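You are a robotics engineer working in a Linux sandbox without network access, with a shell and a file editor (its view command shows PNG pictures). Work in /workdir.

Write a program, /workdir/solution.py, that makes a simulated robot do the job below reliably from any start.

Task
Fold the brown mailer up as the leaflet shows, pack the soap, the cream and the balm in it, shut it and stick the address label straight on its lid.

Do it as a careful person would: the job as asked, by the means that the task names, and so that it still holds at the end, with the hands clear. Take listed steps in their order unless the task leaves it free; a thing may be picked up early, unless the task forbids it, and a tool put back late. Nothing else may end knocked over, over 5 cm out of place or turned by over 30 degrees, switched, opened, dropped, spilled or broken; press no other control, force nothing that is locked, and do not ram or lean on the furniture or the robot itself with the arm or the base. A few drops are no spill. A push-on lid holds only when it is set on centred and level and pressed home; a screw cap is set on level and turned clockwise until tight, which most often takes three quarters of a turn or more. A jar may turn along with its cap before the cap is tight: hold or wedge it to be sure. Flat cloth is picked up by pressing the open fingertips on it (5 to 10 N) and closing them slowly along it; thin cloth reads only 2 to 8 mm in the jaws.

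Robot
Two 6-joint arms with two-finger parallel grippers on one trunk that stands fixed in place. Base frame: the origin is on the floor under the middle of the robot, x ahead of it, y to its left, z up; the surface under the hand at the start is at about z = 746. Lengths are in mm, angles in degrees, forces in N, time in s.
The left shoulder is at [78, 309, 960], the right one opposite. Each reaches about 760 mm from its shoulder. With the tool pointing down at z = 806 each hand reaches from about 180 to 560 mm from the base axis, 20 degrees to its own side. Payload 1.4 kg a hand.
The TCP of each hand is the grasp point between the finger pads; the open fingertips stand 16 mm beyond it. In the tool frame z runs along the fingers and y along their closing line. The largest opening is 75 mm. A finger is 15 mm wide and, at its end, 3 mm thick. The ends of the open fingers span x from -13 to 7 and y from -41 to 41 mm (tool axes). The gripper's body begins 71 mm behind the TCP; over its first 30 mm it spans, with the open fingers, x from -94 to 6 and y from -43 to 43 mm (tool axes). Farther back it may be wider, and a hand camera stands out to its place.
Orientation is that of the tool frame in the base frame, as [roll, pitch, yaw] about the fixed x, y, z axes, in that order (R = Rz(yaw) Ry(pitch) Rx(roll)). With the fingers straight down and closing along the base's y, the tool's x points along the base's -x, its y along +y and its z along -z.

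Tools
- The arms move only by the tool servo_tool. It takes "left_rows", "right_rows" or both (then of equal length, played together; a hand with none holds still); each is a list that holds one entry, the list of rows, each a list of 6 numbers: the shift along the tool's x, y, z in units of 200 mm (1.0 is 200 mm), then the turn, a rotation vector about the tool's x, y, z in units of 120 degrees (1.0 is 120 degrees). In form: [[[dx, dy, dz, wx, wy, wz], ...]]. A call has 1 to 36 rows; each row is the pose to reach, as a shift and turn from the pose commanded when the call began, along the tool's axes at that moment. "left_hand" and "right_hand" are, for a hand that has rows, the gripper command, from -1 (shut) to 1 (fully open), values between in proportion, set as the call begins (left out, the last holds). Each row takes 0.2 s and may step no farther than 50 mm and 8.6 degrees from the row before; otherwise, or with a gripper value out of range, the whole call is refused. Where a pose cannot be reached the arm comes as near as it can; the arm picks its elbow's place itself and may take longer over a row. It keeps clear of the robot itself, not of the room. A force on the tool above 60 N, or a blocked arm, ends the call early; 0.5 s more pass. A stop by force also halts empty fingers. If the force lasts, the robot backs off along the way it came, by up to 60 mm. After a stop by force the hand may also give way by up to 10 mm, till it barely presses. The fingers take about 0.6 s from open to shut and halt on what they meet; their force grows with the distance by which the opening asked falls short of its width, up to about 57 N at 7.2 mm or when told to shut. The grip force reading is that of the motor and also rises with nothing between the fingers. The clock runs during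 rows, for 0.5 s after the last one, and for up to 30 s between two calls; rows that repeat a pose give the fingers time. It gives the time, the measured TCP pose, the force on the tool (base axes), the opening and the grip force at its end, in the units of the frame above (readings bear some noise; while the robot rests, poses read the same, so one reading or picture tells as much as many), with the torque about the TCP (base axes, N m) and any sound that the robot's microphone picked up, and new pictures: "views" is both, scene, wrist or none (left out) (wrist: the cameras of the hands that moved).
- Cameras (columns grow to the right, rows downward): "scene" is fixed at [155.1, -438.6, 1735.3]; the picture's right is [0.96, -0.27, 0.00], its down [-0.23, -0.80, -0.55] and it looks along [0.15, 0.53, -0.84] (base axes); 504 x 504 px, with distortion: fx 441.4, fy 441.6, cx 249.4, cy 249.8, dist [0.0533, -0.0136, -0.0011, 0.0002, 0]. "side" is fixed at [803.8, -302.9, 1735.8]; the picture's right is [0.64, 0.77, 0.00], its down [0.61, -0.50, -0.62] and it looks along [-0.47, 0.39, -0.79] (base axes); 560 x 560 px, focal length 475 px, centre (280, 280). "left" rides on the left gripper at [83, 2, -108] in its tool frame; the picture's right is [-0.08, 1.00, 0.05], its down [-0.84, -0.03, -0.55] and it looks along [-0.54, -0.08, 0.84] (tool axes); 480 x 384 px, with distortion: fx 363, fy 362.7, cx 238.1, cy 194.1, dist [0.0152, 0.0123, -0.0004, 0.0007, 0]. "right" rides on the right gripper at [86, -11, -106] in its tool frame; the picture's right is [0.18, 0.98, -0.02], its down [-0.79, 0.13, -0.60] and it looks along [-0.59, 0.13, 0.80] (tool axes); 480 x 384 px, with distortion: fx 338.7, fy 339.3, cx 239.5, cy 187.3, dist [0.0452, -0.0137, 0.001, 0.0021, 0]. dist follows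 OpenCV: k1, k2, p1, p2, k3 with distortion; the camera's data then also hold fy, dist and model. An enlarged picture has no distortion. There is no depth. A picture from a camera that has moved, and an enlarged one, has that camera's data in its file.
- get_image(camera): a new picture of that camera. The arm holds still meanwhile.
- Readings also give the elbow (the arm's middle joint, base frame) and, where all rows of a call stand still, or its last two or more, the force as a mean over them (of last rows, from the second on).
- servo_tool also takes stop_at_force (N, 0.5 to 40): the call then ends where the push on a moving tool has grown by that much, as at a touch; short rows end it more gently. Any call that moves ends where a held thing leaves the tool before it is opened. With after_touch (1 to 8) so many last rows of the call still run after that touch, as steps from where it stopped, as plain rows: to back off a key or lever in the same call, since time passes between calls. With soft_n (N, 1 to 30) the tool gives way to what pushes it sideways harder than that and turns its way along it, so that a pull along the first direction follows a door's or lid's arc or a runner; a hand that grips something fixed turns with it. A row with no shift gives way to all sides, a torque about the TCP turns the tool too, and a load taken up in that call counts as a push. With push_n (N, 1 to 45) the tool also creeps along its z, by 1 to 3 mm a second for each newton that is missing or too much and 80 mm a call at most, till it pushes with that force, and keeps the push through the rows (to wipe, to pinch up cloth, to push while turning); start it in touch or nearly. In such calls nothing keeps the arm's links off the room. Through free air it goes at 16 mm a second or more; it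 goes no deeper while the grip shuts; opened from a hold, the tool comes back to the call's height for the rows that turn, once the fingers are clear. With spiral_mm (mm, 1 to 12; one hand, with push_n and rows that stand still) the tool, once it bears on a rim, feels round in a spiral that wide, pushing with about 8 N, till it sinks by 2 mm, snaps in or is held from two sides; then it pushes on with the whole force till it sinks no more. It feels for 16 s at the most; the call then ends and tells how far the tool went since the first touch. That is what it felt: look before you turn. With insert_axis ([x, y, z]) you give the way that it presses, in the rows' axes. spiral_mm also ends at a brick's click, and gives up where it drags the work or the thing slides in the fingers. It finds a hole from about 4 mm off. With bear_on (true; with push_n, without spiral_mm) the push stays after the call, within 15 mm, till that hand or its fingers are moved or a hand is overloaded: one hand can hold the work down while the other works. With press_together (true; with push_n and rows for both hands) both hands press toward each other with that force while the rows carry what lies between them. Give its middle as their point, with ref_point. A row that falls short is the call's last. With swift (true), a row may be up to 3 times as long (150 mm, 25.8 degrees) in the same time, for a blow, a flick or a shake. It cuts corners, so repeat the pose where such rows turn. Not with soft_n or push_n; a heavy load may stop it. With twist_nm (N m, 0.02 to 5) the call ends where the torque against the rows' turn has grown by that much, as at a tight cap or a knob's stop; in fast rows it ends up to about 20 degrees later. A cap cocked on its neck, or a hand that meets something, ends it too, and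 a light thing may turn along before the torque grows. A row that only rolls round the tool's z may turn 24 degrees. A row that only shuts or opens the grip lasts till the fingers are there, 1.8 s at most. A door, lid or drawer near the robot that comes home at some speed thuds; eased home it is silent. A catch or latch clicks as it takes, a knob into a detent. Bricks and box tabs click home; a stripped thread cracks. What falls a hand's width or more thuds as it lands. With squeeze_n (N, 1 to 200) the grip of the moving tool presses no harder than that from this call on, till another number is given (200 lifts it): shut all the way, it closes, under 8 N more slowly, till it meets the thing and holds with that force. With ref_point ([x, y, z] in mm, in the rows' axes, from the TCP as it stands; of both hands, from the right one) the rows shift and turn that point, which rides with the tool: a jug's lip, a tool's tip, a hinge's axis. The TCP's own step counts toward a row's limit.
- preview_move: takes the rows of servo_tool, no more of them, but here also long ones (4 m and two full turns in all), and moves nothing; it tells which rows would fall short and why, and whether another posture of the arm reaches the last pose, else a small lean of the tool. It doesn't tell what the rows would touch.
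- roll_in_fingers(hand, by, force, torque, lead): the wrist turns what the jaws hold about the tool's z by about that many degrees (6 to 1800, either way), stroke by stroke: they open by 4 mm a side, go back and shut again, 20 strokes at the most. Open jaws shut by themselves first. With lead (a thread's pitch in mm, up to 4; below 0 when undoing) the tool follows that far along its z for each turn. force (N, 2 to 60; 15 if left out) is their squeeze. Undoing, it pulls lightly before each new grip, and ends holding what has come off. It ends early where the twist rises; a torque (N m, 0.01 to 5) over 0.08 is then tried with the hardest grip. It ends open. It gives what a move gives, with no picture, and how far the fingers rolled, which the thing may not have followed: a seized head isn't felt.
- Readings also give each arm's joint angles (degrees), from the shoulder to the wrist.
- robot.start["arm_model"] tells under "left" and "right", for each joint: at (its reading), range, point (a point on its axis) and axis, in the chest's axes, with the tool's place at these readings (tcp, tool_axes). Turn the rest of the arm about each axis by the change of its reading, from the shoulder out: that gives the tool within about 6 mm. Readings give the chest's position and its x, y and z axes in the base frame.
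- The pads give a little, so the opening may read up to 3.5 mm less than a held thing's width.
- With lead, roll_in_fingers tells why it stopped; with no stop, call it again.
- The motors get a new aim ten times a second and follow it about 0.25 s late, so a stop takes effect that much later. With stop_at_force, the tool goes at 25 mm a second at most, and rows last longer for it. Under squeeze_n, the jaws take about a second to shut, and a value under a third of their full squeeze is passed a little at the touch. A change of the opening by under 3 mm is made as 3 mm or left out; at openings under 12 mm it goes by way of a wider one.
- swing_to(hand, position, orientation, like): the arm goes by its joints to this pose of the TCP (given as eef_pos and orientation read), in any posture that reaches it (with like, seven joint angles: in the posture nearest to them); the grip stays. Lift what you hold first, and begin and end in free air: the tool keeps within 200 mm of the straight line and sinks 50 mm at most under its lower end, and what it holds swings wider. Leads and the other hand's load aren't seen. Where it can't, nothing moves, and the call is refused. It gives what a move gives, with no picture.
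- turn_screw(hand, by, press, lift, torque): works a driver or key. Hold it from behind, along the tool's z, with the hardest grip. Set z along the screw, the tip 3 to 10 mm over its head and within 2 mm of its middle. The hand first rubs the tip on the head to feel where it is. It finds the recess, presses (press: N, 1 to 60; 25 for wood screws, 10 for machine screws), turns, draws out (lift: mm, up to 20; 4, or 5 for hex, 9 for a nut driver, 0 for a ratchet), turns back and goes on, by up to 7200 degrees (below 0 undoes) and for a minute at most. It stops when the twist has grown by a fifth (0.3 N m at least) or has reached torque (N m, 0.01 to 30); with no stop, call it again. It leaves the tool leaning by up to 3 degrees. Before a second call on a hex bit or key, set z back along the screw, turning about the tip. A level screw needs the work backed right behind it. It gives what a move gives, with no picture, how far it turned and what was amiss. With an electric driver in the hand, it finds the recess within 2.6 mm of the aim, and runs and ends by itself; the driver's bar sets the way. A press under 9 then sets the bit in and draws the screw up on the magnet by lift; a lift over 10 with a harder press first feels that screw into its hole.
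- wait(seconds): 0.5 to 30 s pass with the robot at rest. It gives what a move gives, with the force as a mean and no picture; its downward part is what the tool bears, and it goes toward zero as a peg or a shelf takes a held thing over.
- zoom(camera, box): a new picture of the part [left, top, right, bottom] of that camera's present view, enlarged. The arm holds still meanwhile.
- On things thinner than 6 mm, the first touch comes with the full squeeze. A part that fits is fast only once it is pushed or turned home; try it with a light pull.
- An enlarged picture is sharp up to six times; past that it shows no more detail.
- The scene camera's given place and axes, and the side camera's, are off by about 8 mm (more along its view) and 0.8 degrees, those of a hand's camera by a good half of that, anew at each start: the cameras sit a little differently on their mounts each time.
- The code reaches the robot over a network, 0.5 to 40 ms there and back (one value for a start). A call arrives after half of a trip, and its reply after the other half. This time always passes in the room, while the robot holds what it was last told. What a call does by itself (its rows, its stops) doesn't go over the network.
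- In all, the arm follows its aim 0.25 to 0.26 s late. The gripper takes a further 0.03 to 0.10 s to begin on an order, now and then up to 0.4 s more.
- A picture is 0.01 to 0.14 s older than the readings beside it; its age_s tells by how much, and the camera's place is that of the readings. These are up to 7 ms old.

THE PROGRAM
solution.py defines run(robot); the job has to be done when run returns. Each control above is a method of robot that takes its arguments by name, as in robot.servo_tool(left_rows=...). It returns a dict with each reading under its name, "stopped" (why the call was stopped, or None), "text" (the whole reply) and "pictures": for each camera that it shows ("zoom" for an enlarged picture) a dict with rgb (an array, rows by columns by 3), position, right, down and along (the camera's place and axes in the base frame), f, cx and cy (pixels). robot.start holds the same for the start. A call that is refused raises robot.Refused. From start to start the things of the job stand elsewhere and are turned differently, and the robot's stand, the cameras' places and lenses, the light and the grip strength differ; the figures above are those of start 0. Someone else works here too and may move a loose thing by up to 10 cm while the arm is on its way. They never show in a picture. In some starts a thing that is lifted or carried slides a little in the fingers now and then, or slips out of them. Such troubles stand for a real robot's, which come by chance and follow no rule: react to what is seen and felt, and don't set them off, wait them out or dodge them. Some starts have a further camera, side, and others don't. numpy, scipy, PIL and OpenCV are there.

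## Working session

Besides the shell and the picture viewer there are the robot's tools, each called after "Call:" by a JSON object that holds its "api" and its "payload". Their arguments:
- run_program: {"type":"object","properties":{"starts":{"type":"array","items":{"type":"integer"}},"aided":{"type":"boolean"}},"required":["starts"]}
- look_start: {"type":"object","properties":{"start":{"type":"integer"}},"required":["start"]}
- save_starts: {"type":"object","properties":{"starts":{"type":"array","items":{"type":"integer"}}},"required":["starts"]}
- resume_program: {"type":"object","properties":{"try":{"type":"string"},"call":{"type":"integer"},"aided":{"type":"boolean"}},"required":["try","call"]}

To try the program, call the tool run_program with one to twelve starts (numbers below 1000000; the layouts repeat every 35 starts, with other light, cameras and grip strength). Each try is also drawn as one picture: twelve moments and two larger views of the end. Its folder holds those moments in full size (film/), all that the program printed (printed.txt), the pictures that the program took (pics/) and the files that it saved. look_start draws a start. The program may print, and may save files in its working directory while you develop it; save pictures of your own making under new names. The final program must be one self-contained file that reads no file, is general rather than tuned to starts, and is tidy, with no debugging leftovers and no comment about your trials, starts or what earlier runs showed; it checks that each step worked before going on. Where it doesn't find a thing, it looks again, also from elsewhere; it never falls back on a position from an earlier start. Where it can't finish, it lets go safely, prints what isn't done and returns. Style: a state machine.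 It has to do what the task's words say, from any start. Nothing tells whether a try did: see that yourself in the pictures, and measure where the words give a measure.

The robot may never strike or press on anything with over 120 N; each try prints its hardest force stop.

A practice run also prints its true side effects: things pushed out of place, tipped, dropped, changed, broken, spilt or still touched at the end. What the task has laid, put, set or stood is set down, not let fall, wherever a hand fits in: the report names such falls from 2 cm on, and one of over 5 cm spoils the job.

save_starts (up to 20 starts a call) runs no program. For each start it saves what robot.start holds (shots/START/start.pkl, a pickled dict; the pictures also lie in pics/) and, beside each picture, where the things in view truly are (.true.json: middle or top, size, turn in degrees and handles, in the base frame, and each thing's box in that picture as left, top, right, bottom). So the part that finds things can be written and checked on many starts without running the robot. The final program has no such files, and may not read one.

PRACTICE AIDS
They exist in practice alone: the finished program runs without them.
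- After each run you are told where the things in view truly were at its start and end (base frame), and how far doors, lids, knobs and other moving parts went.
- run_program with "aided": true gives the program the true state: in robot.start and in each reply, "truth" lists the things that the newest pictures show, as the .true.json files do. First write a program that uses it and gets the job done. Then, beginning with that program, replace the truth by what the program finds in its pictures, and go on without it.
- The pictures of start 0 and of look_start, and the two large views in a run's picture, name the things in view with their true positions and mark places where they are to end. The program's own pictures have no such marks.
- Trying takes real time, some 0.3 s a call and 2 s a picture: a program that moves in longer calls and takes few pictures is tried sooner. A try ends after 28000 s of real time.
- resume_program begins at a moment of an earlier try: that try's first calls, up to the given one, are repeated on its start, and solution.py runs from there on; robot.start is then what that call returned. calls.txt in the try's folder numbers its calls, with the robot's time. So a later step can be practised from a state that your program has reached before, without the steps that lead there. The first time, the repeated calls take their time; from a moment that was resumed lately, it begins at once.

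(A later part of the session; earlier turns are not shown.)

```bash
cd /workdir; mkdir -p tools view; cat > tools/sheet.py <<'E'
import pickle,json,numpy as np,cv2,sys
from PIL import Image
def sheet(ims,cols,path,scale=1):
    h=max(i.shape[0] for i in ims); w=max(i.shape[1] for i in ims)
    rows=(len(ims)+cols-1)//cols
    S=np.zeros((rows*h,cols*w,3),np.uint8)
    for k,i in enumerate(ims):
        S[(k//cols)*h:(k//cols)*h+i.shape[0],(k%cols)*w:(k%cols)*w+i.shape[1]]=i
    if scale!=1: S=cv2.resize(S,None,fx=scale,fy=scale,interpolation=cv2.INTER_AREA if scale<1 else cv2.INTER_CUBIC)
    Image.fromarray(S).save(path)
E
python3 -c "
import sys; sys.path.insert(0,'tools')
from sheet import *
ims=[]
for i in range(35):
    s=pickle.load(open(f'shots/{i}/start.pkl','rb'))
    im=s['pictures']['scene']['rgb'].copy()
    cv2.putText(im,str(i),(5,30),0,1,(255,255,0),2)
    ims.append(im)
    d=json.load(open(f'shots/{i}/pics/000_scene.true.json'))
    T={t['name']:t for t in d['things']}
    def f(n):
        t=T.get(n)
        if not t: return n+' NONE'
        return n[:6]+' %s %s %d'%([int(x) for x in t['centre']],[int(x) for x in t['size']],t['yaw'])
    print(i,list(s['pictures']),s['pictures']['scene']['position'],im.shape,s['pictures']['scene']['f'], s['pictures'].get('side',{}).get('position'))
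    print('   ',*[f(n) for n in ['brown mailer','soap','cream','balm','address label']])
sheet(ims[:12],4,'view/a.png')
"
```

```text
0 ['scene', 'right', 'left', 'side'] [ 155.1 -438.6 1735.3] (504, 504, 3) 441.4 [ 803.8 -302.9 1735.8]
    brown  [387, 97, 747] [196, 113, 3] -80 soap [457, 540, 761] [77, 45, 19] -94 cream [343, 519, 761] [94, 29, 18] -121 balm [268, 531, 761] [71, 22, 19] -90 addres [344, -276, 821] [76, 114, 0] -88
1 ['scene', 'right', 'left', 'side'] [ 120.7 -465.6 1670.3] (504, 504, 3) 457.5 [ 781.1 -422.5 1670.5]
    brown  [385, 10, 761] [196, 113, 3] -110 soap [546, 473, 775] [78, 45, 17] 94 cream [470, 420, 776] [101, 31, 19] 135 balm [429, 330, 774] [66, 21, 17] -53 addres [335, -360, 835] [76, 114, 0] -123
2 ['scene', 'right', 'left', 'side'] [ 712.1 -640.  1724.9] (504, 504, 3) 423.4 [ 368.2  648.7 1724.7]
    brown  [380, -148, 744] [196, 113, 3] -97 soap [348, 273, 757] [87, 51, 18] -18 cream [348, 353, 757] [98, 30, 17] -179 balm [349, 443, 757] [75, 24, 18] 119 addres [342, -487, 817] [76, 114, 0] -81
3 ['scene', 'right', 'left', 'side'] [ -79.8 1036.4 1725.1] (504, 504, 3) 637.2 [-442.  1645.6 2279.8]
    brown  [370, 119, 749] [196, 113, 3] -74 soap [392, 554, 762] [82, 48, 17] -123 cream [493, 547, 762] [102, 31, 18] 41 balm [569, 532, 762] [75, 24, 18] -106 addres [410, -227, 823] [76, 114, 0] -120
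4 ['scene', 'right', 'left', 'side'] [ 332.3  792.3 1536. ] (504, 504, 3) 425.7 [ 757.2 1354.  2005.1]
    brown  [452, 7, 757] [196, 113, 3] -65 soap [457, 474, 770] [88, 52, 17] -50 cream [523, 418, 771] [97, 30, 19] 68 balm [593, 383, 771] [67, 21, 19] -37 addres [390, -364, 831] [76, 114, 0] -80
5 ['scene', 'right', 'left', 'side'] [ 692.3  830.  1520.8] (504, 504, 3) 520.6 [-440.8 1812.  2020.8]
    brown  [454, -28, 748] [196, 113, 3] -118 soap [484, 465, 762] [80, 47, 19] -137 cream [535, 386, 762] [100, 31, 18] 77 balm [593, 345, 762] [76, 24, 19] -102 addres [472, -374, 822] [76, 114, 0] -99
6 ['scene', 'right', 'left', 'side'] [ 514.9  785.8 1576.6] (504, 504, 3) 507.2 [  78.3 1077.4 2254.2]
    brown  [447, 0, 745] [196, 113, 3] -82 soap [569, 359, 758] [80, 47, 19] 129 cream [650, 372, 758] [105, 32, 18] -35 balm [702, 407, 758] [68, 21, 18] -22 addres [470, -373, 818] [76, 114, 0] -108
7 ['scene', 'right', 'left', 'side'] [ 267.7 -593.3 1605.7] (504, 504, 3) 475.1 [ 789.6  561.3 1547.8]
    brown  [338, -87, 744] [196, 113, 3] -82 soap [574, 407, 758] [76, 44, 19] 59 cream [481, 402, 757] [92, 28, 18] 84 balm [409, 370, 758] [71, 22, 19] 106 addres [435, -372, 817] [76, 114, 0] -70
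8 ['scene', 'right', 'left', 'side'] [ 717.2  570.5 1664.3] (504, 504, 3) 406.0 [  -4.3 1244.7 2041.7]
    brown  [409, -53, 744] [196, 113, 3] -147 soap [398, 415, 758] [82, 48, 19] -61 cream [438, 340, 756] [95, 29, 17] 11 balm [492, 249, 757] [67, 21, 19] 167 addres [341, -453, 817] [76, 114, 0] -77
9 ['scene', 'right', 'left', 'side'] [ 176.7  502.4 1680.7] (504, 504, 3) 531.6 [  -9.   922.3 2273.8]
    brown  [346, -138, 741] [196, 113, 3] -103 soap [507, 378, 755] [84, 49, 19] 142 cream [496, 276, 755] [100, 31, 19] -72 balm [528, 192, 755] [71, 22, 19] 170 addres [366, -465, 815] [76, 114, 0] -87
10 ['scene', 'right', 'left', 'side'] [ 235.3  684.1 1597.2] (504, 504, 3) 500.4 [ 176.7 -532.8 1596.8]
    brown  [422, -1, 751] [196, 113, 3] -112 soap [493, 435, 766] [79, 46, 18] 11 cream [423, 391, 766] [93, 29, 19] 89 balm [370, 365, 765] [70, 22, 17] 113 addres [482, -319, 825] [76, 114, 0] -103
11 ['scene', 'right', 'left', 'side'] [  65.  -525.5 1579.3] (504, 504, 3) 479.1 [ 205.6  809.1 1523.3]
    brown  [422, 157, 752] [196, 113, 3] -119 soap [383, 454, 765] [87, 51, 17] 90 cream [475, 484, 766] [102, 31, 18] -91 balm [542, 491, 765] [71, 22, 18] 98 addres [353, -322, 825] [76, 114, 0] -90
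12 ['scene', 'right', 'left', 'side'] [ 388.8  802.8 1516.3] (504, 504, 3) 478.3 [ 828.5 1331.4 2024.6]
    brown  [456, -34, 748] [196, 113, 3] -69 soap [529, 409, 762] [76, 45, 18] 45 cream [531, 305, 761] [102, 31, 17] 13 balm [562, 228, 762] [73, 23, 18] 23 addres [506, -427, 822] [76, 114, 0] -80
13 ['scene', 'right', 'left', 'side'] [ 761.1  628.2 1672.8] (504, 504, 3) 444.5 [ 134.8  963.8 1831.7]
    brown  [460, -99, 757] [196, 113, 3] -151 soap [493, 472, 770] [82, 48, 18] -82 cream [464, 401, 770] [101, 31, 17] 163 balm [429, 334, 770] [71, 22, 18] 60 addres [416, -419, 831] [76, 114, 0] -75
14 ['scene', 'right', 'left', 'side'] [ 728.9  539.2 1626.7] (504, 504, 3) 436.4 [ 150.4 -551.3 1692.1]
    brown  [425, -149, 749] [196, 113, 3] -77 soap [388, 312, 762] [82, 48, 17] 88 cream [442, 364, 762] [96, 29, 17] -44 balm [515, 387, 763] [73, 23, 18] 25 addres [381, -447, 823] [76, 114, 0] -112
15 ['scene', 'right', 'left', 'side'] [ 407.7  659.3 1708.8] (504, 504, 3) 408.1 [ -68.2  991.8 2287.1]
    brown  [475, 45, 758] [196, 113, 3] -72 soap [484, 372, 772] [83, 49, 19] 83 cream [557, 443, 771] [95, 29, 18] -29 balm [610, 507, 771] [76, 24, 18] -12 addres [454, -439, 832] [76, 114, 0] -91
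16 ['scene', 'right', 'left', 'side'] [ 706.4  688.6 1597.8] (504, 504, 3) 411.6 [  74.4 -486.6 1712.1]
    brown  [314, -2, 757] [196, 113, 3] -78 soap [401, 388, 771] [88, 52, 19] 76 cream [306, 416, 771] [97, 30, 19] -57 balm [227, 423, 770] [66, 21, 18] 139 addres [416, -331, 831] [76, 114, 0] -89
17 ['scene', 'right', 'left', 'side'] [ 321.4  721.1 1613.9] (504, 504, 3) 469.8 [ 188.4 1240.2 2139.6]
    brown  [466, -68, 758] [196, 113, 3] -129 soap [497, 419, 772] [79, 46, 19] 4 cream [483, 329, 772] [102, 31, 18] -149 balm [473, 260, 771] [72, 22, 17] -9 addres [401, -457, 832] [76, 114, 0] -75
18 ['scene', 'right', 'left', 'side'] [ 263.3  856.2 1500.3] (504, 504, 3) 475.2 [ 671.2 1473.6 1935.8]
    brown  [459, 63, 750] [196, 113, 3] -119 soap [468, 531, 763] [84, 49, 18] 107 cream [485, 451, 764] [102, 31, 18] -150 balm [529, 373, 764] [72, 23, 19] 99 addres [392, -375, 823] [76, 114, 0] -119
19 ['scene', 'right', 'left', 'side'] [ 192.7  558.4 1728.9] (504, 504, 3) 503.8 [ 755.6 -409.6 1728.3]
    brown  [391, 2, 749] [196, 113, 3] -143 soap [422, 281, 762] [82, 48, 18] 15 cream [493, 302, 762] [98, 30, 19] 94 balm [561, 362, 762] [71, 22, 18] 8 addres [329, -423, 822] [76, 114, 0] -86
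20 ['scene', 'right', 'left', 'side'] [ 199.4  669.  1710.9] (504, 504, 3) 462.2 [  35.  1081.6 2315.1]
    brown  [331, 84, 757] [196, 113, 3] -127 soap [469, 439, 770] [83, 48, 17] -121 cream [494, 528, 770] [104, 32, 18] 170 balm [528, 571, 771] [71, 22, 19] -15 addres [313, -273, 831] [76, 114, 0] -101
21 ['scene', 'right', 'left', 'side'] [ 717.4  526.5 1717.8] (504, 504, 3) 439.6 [  48.3  495.  1717.5]
    brown  [341, -44, 749] [196, 113, 3] -73 soap [438, 287, 762] [77, 45, 17] -42 cream [534, 330, 762] [90, 28, 17] 165 balm [588, 406, 762] [66, 21, 18] -63 addres [322, -402, 823] [76, 114, 0] -94
22 ['scene', 'right', 'left', 'side'] [ 854.9 -308.  1643.2] (504, 504, 3) 386.1 [-228.3  778.3 1901.6]
    brown  [307, 145, 753] [196, 113, 3] -85 soap [463, 547, 767] [82, 48, 19] -66 cream [391, 556, 766] [96, 29, 17] -60 balm [290, 540, 766] [73, 23, 17] 140 addres [404, -263, 827] [76, 114, 0] -83
23 ['scene', 'right', 'left', 'side'] [ 465.2  961.  1405.5] (504, 504, 3) 503.1 [-1353.7  1733.5  2295.9]
    brown  [470, 108, 751] [196, 113, 3] -85 soap [582, 460, 764] [76, 45, 17] -132 cream [521, 486, 765] [105, 32, 19] -133 balm [431, 503, 764] [67, 21, 17] 114 addres [487, -317, 824] [76, 114, 0] -119
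24 ['scene', 'right', 'left', 'side'] [ 772.6  481.4 1735. ] (504, 504, 3) 421.1 [  92.2  114.8 2238.8]
    brown  [357, -119, 743] [196, 113, 3] -46 soap [373, 442, 756] [77, 45, 18] -84 cream [379, 361, 757] [97, 30, 19] -174 balm [352, 305, 756] [67, 21, 17] -15 addres [350, -440, 816] [76, 114, 0] -94
25 ['scene', 'right', 'left', 'side'] [-591.9 1689.1 2268.7] (504, 504, 3) 700.8 [ 592.6  975.2 1535.7]
    brown  [366, 105, 761] [196, 113, 3] -78 soap [369, 621, 775] [82, 48, 17] -95 cream [355, 535, 776] [100, 30, 19] 166 balm [380, 452, 775] [71, 22, 17] 118 addres [403, -281, 835] [76, 114, 0] -72
26 ['scene', 'right', 'left', 'side'] [ 282.   781.4 1633.9] (504, 504, 3) 467.7 [  76.7 -447.3 1635.3]
    brown  [393, 29, 744] [196, 113, 3] -81 soap [544, 525, 757] [87, 51, 19] -110 cream [483, 458, 757] [91, 28, 19] -48 balm [401, 429, 756] [71, 22, 17] 111 addres [399, -298, 817] [76, 114, 0] -86
27 ['scene', 'right', 'left', 'side'] [ 125.5  735.  1369.7] (504, 504, 3) 550.5 [ 456.7 1278.8 1977.1]
    brown  [423, -87, 748] [196, 113, 3] -86 soap [331, 353, 761] [79, 46, 17] 37 cream [439, 334, 761] [91, 28, 18] -46 balm [511, 340, 761] [72, 23, 18] 161 addres [427, -403, 821] [76, 114, 0] -107
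28 ['scene', 'right', 'left', 'side'] [  33.3 -326.9 1647.5] (504, 504, 3) 446.7 [ 240.1  719.  1646.9]
    brown  [464, 63, 748] [196, 113, 3] -107 soap [465, 480, 761] [78, 46, 18] -60 cream [482, 564, 761] [91, 28, 19] 116 balm [537, 580, 760] [71, 22, 17] 93 addres [467, -269, 821] [76, 114, 0] -47
29 ['scene', 'right', 'left', 'side'] [ 645.1  550.7 1623.8] (504, 504, 3) 436.1 [ 164.8  152.4 1813.5]
    brown  [416, -151, 749] [196, 113, 3] -99 soap [464, 347, 761] [84, 49, 17] -112 cream [554, 354, 762] [92, 28, 19] -59 balm [616, 303, 762] [73, 23, 18] -102 addres [403, -496, 823] [76, 114, 0] -93
30 ['scene', 'right', 'left', 'side'] [ 367.5  937.8 1467.1] (504, 504, 3) 471.4 [ 880.3 1515.9 1865. ]
    brown  [391, 29, 759] [196, 113, 3] -111 soap [406, 527, 773] [76, 45, 18] 41 cream [422, 445, 773] [97, 30, 19] -158 balm [428, 369, 772] [66, 21, 17] 110 addres [385, -327, 833] [76, 114, 0] -105
31 ['scene', 'right', 'left', 'side'] [ 373.3  810.1 1480.2] (504, 504, 3) 514.3 [  43.2 -432.9 1684.8]
    brown  [376, -38, 746] [196, 113, 3] -91 soap [579, 367, 759] [78, 45, 18] -118 cream [484, 358, 760] [104, 32, 19] 49 balm [420, 368, 759] [75, 23, 19] -140 addres [374, -398, 819] [76, 114, 0] -81
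32 ['scene', 'right', 'left', 'side'] [ 844.9 1092.9 1606.7] (504, 504, 3) 588.2 [-390.5 1692.3 2065.4]
    brown  [474, 44, 752] [196, 113, 3] -143 soap [432, 425, 766] [83, 49, 19] -143 cream [512, 415, 765] [97, 30, 18] -110 balm [580, 455, 766] [65, 20, 18] -83 addres [479, -431, 826] [76, 114, 0] -126
33 ['scene', 'right', 'left', 'side'] [ 217.9  669.7 1696.9] (504, 504, 3) 442.2 [  95.5 -359.6 1697.1]
    brown  [455, 82, 742] [196, 113, 3] -75 soap [617, 577, 755] [77, 45, 17] -24 cream [640, 501, 756] [95, 29, 18] -22 balm [607, 447, 756] [73, 23, 18] -6 addres [486, -333, 816] [76, 114, 0] -74
34 ['scene', 'right', 'left', 'side'] [ 279.4  972.1 1442.7] (504, 504, 3) 469.3 [  56.2 -445.7 1627.3]
    brown  [398, 51, 761] [196, 113, 3] -93 soap [479, 597, 775] [84, 49, 19] 122 cream [458, 499, 775] [95, 29, 19] 165 balm [408, 432, 774] [66, 21, 18] 120 addres [387, -275, 835] [76, 114, 0] -69
```

View /workdir/view/a.png

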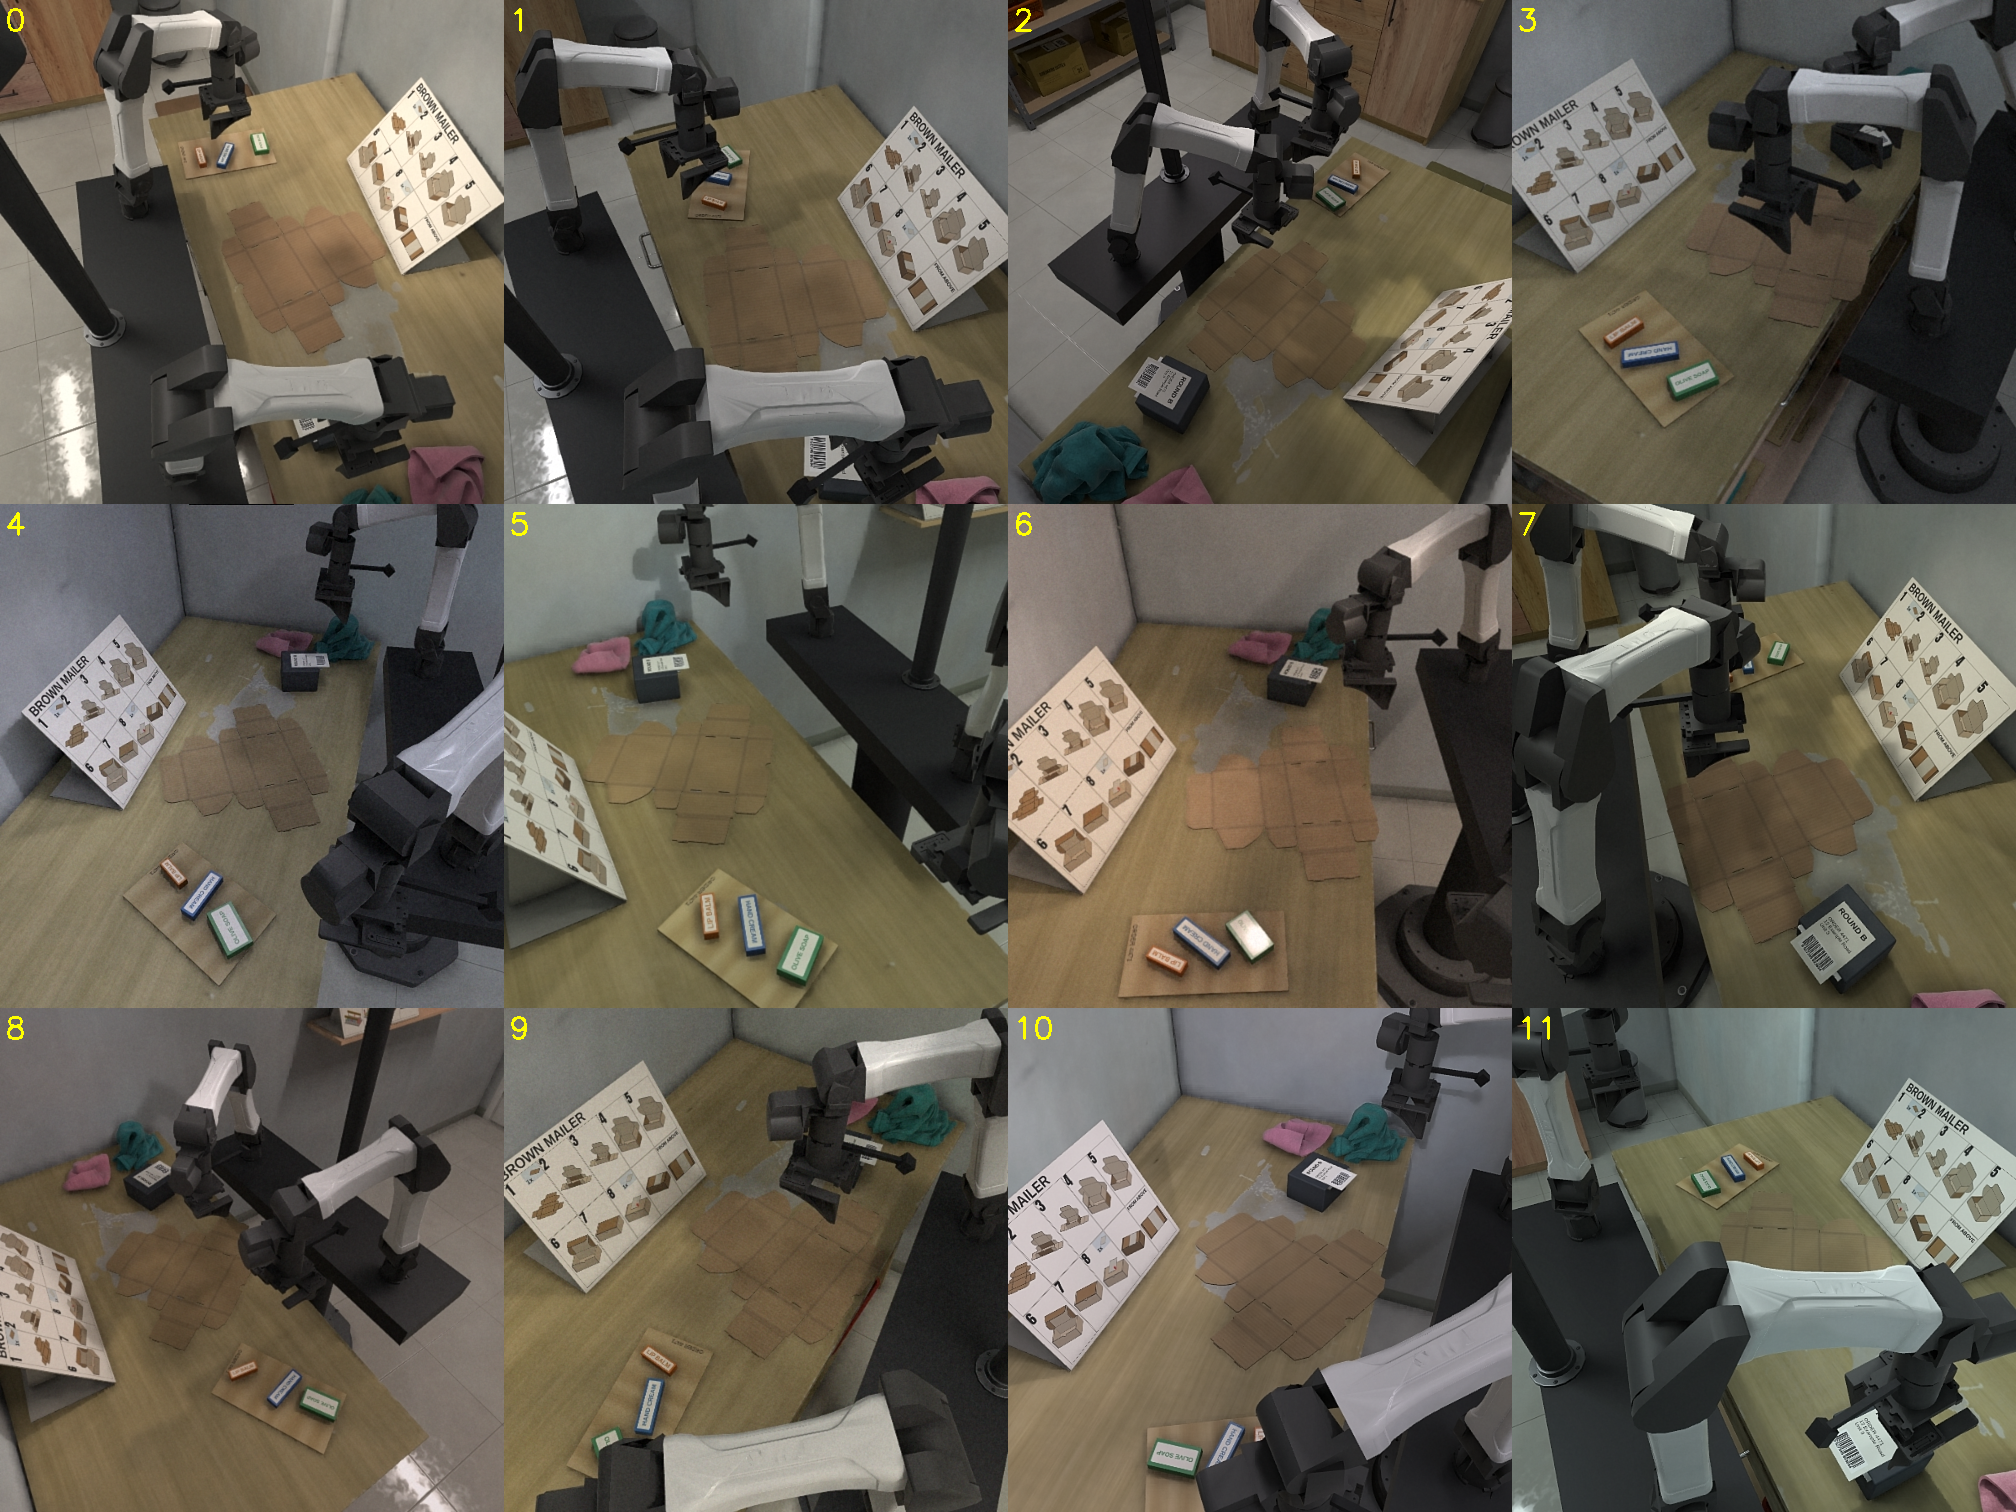

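```bash
cd /workdir; cat > solution.py <<'E'
import numpy as np, pickle
from PIL import Image
def run(robot):
    print([m for m in dir(robot) if not m.startswith('_')])
    print(robot.start.keys())
    print(robot.start.get('truth'))
    k=0
    for cam,box in [('scene',[340,70,504,280]),('scene',[385,85,465,165]),('scene',[400,130,480,210]),('scene',[420,160,504,244]),('scene',[345,120,425,200]),('scene',[365,165,445,245]),('scene',[375,200,455,280]),('scene',[210,190,390,370]),('scene',[215,195,305,285]),('scene',[300,195,390,285]),('scene',[240,270,330,360]),('side',[105,375,215,485])]:
        r=robot.zoom(camera=cam,box=box)
        p=r['pictures']['zoom']
        print({a:(b if a!='rgb' else b.shape) for a,b in p.items()})
    print(r['text'])
E
```

```text
(no output)
```

Call:
{"api": "run_program", "payload": {"starts": [0], "aided": true}}

```text
start 0: the program ran to its end; ended at 0 s after 12 calls; force stops 0; side effects: none; picture: runs/003_start0/film.png
truly, at the start (base frame, mm): brown mailer middle [387.0, 97.0, 747.0], turned -80.0 degrees; soap middle [457.0, 540.0, 761.0], turned -94.0 degrees; brown mailer inside top [391.0, 98.0, 748.0], turned -80.0 degrees; cream middle [343.0, 519.0, 761.0], turned -121.0 degrees; balm middle [268.0, 531.0, 761.0], turned -90.0 degrees; address label middle [344.0, -276.0, 821.0], turned -88.0 degrees; label feeder middle [370.0, -275.0, 783.0], turned -88.0 degrees; teal t-shirt middle [353.0, -516.0, 782.0], its own corners (two of the hem, then the upper outer ends) [[357.0, -595.0, 747.0], [341.0, -522.0, 747.0], [442.0, -460.0, 747.0], [274.0, -575.0, 747.0]], the middle of its top edge [360.0, -431.0, 750.0], 19% lying open; order board middle [351.0, 542.0, 749.0], turned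 -92.0 degrees; brown mailer left inner wall middle [351.0, 293.0, 747.0], turned to 0.0 degrees (shut 90.0, open 0.0); brown mailer left wall top middle [357.0, 260.0, 747.0], turned to 0.0 degrees (shut 90.0, open 0.0); brown mailer left outer wall middle [364.0, 225.0, 747.0], turned to -0.0 degrees (shut 90.0, open 0.0); left drawer of the table middle [328.0, 381.0, 651.0], slid to 40.7 (shut 0.0, open 310.0); brown mailer left front ear middle [280.0, 200.0, 747.0], turned to -0.0 degrees (shut 90.0, open 0.0); washcloth middle [559.0, -463.0, 767.0], its own corners [[551.0, -512.0, 748.0], [616.0, -420.0, 748.0], [523.0, -445.0, 785.0], [470.0, -539.0, 748.0]], 28% lying open; brown mailer left back ear middle [451.0, 231.0, 747.0], turned to 0.0 degrees (shut 90.0, open 0.0)
truly, at the end (base frame, mm): brown mailer middle [387.0, 97.0, 747.0], turned -80.0 degrees; soap middle [457.0, 540.0, 761.0], turned -94.0 degrees; brown mailer inside top [391.0, 98.0, 748.0], turned -80.0 degrees; cream middle [343.0, 519.0, 761.0], turned -121.0 degrees; balm middle [268.0, 531.0, 761.0], turned -90.0 degrees; address label middle [344.0, -276.0, 821.0], turned -88.0 degrees; label feeder middle [370.0, -275.0, 783.0], turned -88.0 degrees; teal t-shirt middle [353.0, -516.0, 782.0], its own corners (two of the hem, then the upper outer ends) [[357.0, -595.0, 747.0], [341.0, -522.0, 747.0], [442.0, -460.0, 747.0], [274.0, -575.0, 747.0]], the middle of its top edge [360.0, -431.0, 750.0], 19% lying open; order board middle [351.0, 542.0, 749.0], turned -92.0 degrees; brown mailer left inner wall middle [351.0, 293.0, 747.0], turned to 0.0 degrees (shut 90.0, open 0.0); brown mailer left wall top middle [357.0, 260.0, 747.0], turned to 0.0 degrees (shut 90.0, open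 0.0); brown mailer left outer wall middle [364.0, 225.0, 747.0], turned to -0.0 degrees (shut 90.0, open 0.0); left drawer of the table middle [328.0, 381.0, 651.0], slid to 40.7 (shut 0.0, open 310.0); brown mailer left front ear middle [280.0, 200.0, 747.0], turned to -0.0 degrees (shut 90.0, open 0.0); washcloth middle [559.0, -463.0, 767.0], its own corners [[551.0, -512.0, 748.0], [616.0, -420.0, 748.0], [523.0, -445.0, 785.0], [470.0, -539.0, 748.0]], 28% lying open; brown mailer left back ear middle [451.0, 231.0, 747.0], turned to 0.0 degrees (shut 90.0, open 0.0)
truly, parts that move: brown mailer left inner wall turns from 90 (shut) to 0 (open) degrees: 0 at the start, 0 to 0 on the way, 0 at the end; brown mailer left wall top turns from 90 (shut) to 0 (open) degrees: 0 at the start, 0 to 0 on the way, 0 at the end; brown mailer left outer wall turns from 90 (shut) to 0 (open) degrees: -0 at the start, -0 to -0 on the way, -0 at the end; left drawer of the table slides from 0 (shut) to 310 (open) mm: 40.7 at the start, 40.7 to 40.7 on the way, 40.7 at the end; brown mailer left front ear turns from 90 (shut) to 0 (open) degrees: -0 at the start, -0 to -0 on the way, -0 at the end; brown mailer left back ear turns from 90 (shut) to 0 (open) degrees: 0 at the start, 0 to 0 on the way, 0 at the end
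2, -0.55  ]), 'along': array([ 0.1485,  0.5295, -0.8352]), 'f': 2804.7, 'cx': -944.1, 'cy': 752.6, 'age_s': 0.045, 'rgb': (504, 504, 3)}
{'position': array([ 155.1, -438.6, 1735.3]), 'right': array([ 0.9629, -0.27  ,  0.    ]), 'down': array([-0.2255, -0.8042, -0.55  ]), 'along': array([ 0.1485,  0.5295, -0.8352]), 'f': 2675.3, 'cx': -1019.3, 'cy': 537.8, 'age_s': 0.018, 'rgb': (504, 504, 3)}
{'position': array([ 155.1, -438.6, 1735.3]), 'right': array([ 0.9629, -0.27  ,  0.    ]), 'down': array([-0.2255, -0.8042, -0.55  ]), 'along': array([ 0.1485,  0.5295, -0.8352]), 'f': 2801.8, 'cx': -601.7, 'cy': 816.7, 'age_s': 0.025, 'rgb': (504, 504, 3)}
{'position': array([ 155.1, -438.6, 1735.3]), 'right': array([ 0.9629, -0.27  ,  0.    ]), 'down': array([-0.2255, -0.8042, -0.55  ]), 'along': array([ 0.1485,  0.5295, -0.8352]), 'f': 2796.2, 'cx': -725.5, 'cy': 533.2, 'age_s': 0.032, 'rgb': (504, 504, 3)}
{'position': array([ 155.1, -438.6, 1735.3]), 'right': array([ 0.9629, -0.27  ,  0.    ]), 'down': array([-0.2255, -0.8042, -0.55  ]), 'along': array([ 0.1485,  0.5295, -0.8352]), 'f': 2796.2, 'cx': -788.0, 'cy': 313.1, 'age_s': 0.039, 'rgb': (504, 504, 3)}
{'position': array([ 155.1, -438.6, 1735.3]), 'right': array([ 0.9629, -0.27  ,  0.    ]), 'down': array([-0.2255, -0.8042, -0.55  ]), 'along': array([ 0.1485,  0.5295, -0.8352]), 'f': 1240.0, 'cx': 110.7, 'cy': 167.5, 'age_s': 0.046, 'rgb': (504, 504, 3)}
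{'position': array([ 155.1, -438.6, 1735.3]), 'right': array([ 0.9629, -0.27  ,  0.    ]), 'down': array([-0.2255, -0.8042, -0.55  ]), 'along': array([ 0.1485,  0.5295, -0.8352]), 'f': 2473.4, 'cx': 192.8, 'cy': 306.8, 'age_s': 0.042, 'rgb': (504, 504, 3)}
{'position': array([ 155.1, -438.6, 1735.3]), 'right': array([ 0.9629, -0.27  ,  0.    ]), 'down': array([-0.2255, -0.8042, -0.55  ]), 'along': array([ 0.1485,  0.5295, -0.8352]), 'f': 2477.8, 'cx': -282.4, 'cy': 306.6, 'age_s': 0.016, 'rgb': (504, 504, 3)}
{'position': array([ 155.1, -438.6, 1735.3]), 'right': array([ 0.9629, -0.27  ,  0.    ]), 'down': array([-0.2255, -0.8042, -0.55  ]), 'along': array([ 0.1485,  0.5295, -0.8352]), 'f': 2475.6, 'cx': 52.8, 'cy': -113.0, 'age_s': 0.023, 'rgb': (504, 504, 3)}
{'position': array([ 803.8, -302.9, 1735.8]), 'right': array([0.6392, 0.7691, 0.    ]), 'down': array([ 0.6054, -0.5032, -0.6167]), 'along': array([-0.4743,  0.3942, -0.7872]), 'f': 2416.5, 'cx': 890.9, 'cy': -483.6, 'age_s': 0.029, 'rgb': (560, 560, 3)}
5.09 times; it has an f, cx and cy of its own
```

```bash
cd /workdir; ls runs/003_start0 runs/003_start0/pics; head -c 1500 runs/003_start0/printed.txt; python3 -c "
import sys,glob; sys.path.insert(0,'tools')
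from sheet import *
fs=sorted(glob.glob('runs/003_start0/pics/*zoom*.png'))
print(fs)
ims=[np.array(Image.open(f).convert('RGB')) for f in fs]
sheet(ims[1:7],3,'view/a.png')
sheet(ims[7:]+ims[:1],3,'view/b.png')
"
```

```text
runs/003_start0:
calls.txt
film
film.png
pics
printed.txt
solution.py

runs/003_start0/pics:
000_left.json
000_left.png
000_right.json
000_right.png
000_scene.json
000_scene.png
000_side.json
000_side.png
001_zoom.json
001_zoom.png
002_zoom.json
002_zoom.png
003_zoom.json
003_zoom.png
004_zoom.json
004_zoom.png
005_zoom.json
005_zoom.png
006_zoom.json
006_zoom.png
007_zoom.json
007_zoom.png
008_zoom.json
008_zoom.png
009_zoom.json
009_zoom.png
010_zoom.json
010_zoom.png
011_zoom.json
011_zoom.png
012_zoom.json
012_zoom.png
['Refused', 'start']
dict_keys(['stopped', 'text', 'clock', 'left_eef_pos', 'left_orientation', 'left_contact_force', 'left_torque', 'left_grip_width', 'left_grip_force', 'left_joint angles', 'left_elbow', 'right_eef_pos', 'right_orientation', 'right_contact_force', 'right_torque', 'right_grip_width', 'right_grip_force', 'right_joint angles', 'right_elbow', 'chest position', 'chest axes', 'truth', 'pictures', 'arm_model'])
[{'name': 'brown mailer', 'centre': [387.0, 97.0, 747.0], 'size': [196.0, 113.0, 3.0], 'yaw': -80.0, 'tilt': 0, 'foot_top_z': [745.0, 748.0]}, {'name': 'soap', 'centre': [457.0, 540.0, 761.0], 'size': [77.0, 45.0, 19.0], 'yaw': -94.0, 'tilt': 0, 'foot_top_z': [752.0, 770.0]}, {'name': 'brown mailer inside', 'top': [391.0, 98.0, 748.0], 'size': [152.0, 86.0], 'yaw': -80.0}, {'name': 'cream', 'centre': [343.0, 519.0, 761.0], 'size': [94.0, 29.0, 18.0], 'yaw': -121.0, 'tilt': 0, 'foot_top_z': [752.0, 770.0]}, {'name': 'balm', 'centre': [268.0, 531.0, 761.0], 'size': [71.0, 22.0, 19.0], 'yaw': -90.0, 'tilt': 0, 'foot_top_z':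 [752.0, 771.0]}, {'name': 'address label', 'centre': [344.0, -276.0, 821.0], 'size': [76.0, 114.0, 0.0], 'yaw': -88.0, 'tilt': 0, 'foot_top_z': [820.0, 821.0]}, {'name': 'label feeder', 'centre': [370.0, -275.0, 783.0], 'size': [120.0, 118.0, 75.0], 'yaw': -88.0, 'tilt': 0, 'foot_top_z': [745.0, 820.0]}, {'name': 'teal t-shirt', 'centre': [353.0, -516.0, 782.0], 'corners': [[454.0, -455.0, 751.0], [265.0, -476.0, 749.0], [253.0, -593.0, 751['runs/003_start0/pics/001_zoom.png', 'runs/003_start0/pics/002_zoom.png', 'runs/003_start0/pics/003_zoom.png', 'runs/003_start0/pics/004_zoom.png', 'runs/003_start0/pics/005_zoom.png', 'runs/003_start0/pics/006_zoom.png', 'runs/003_start0/pics/007_zoom.png', 'runs/003_start0/pics/008_zoom.png', 'runs/003_start0/pics/009_zoom.png', 'runs/003_start0/pics/010_zoom.png', 'runs/003_start0/pics/011_zoom.png', 'runs/003_start0/pics/012_zoom.png']
```

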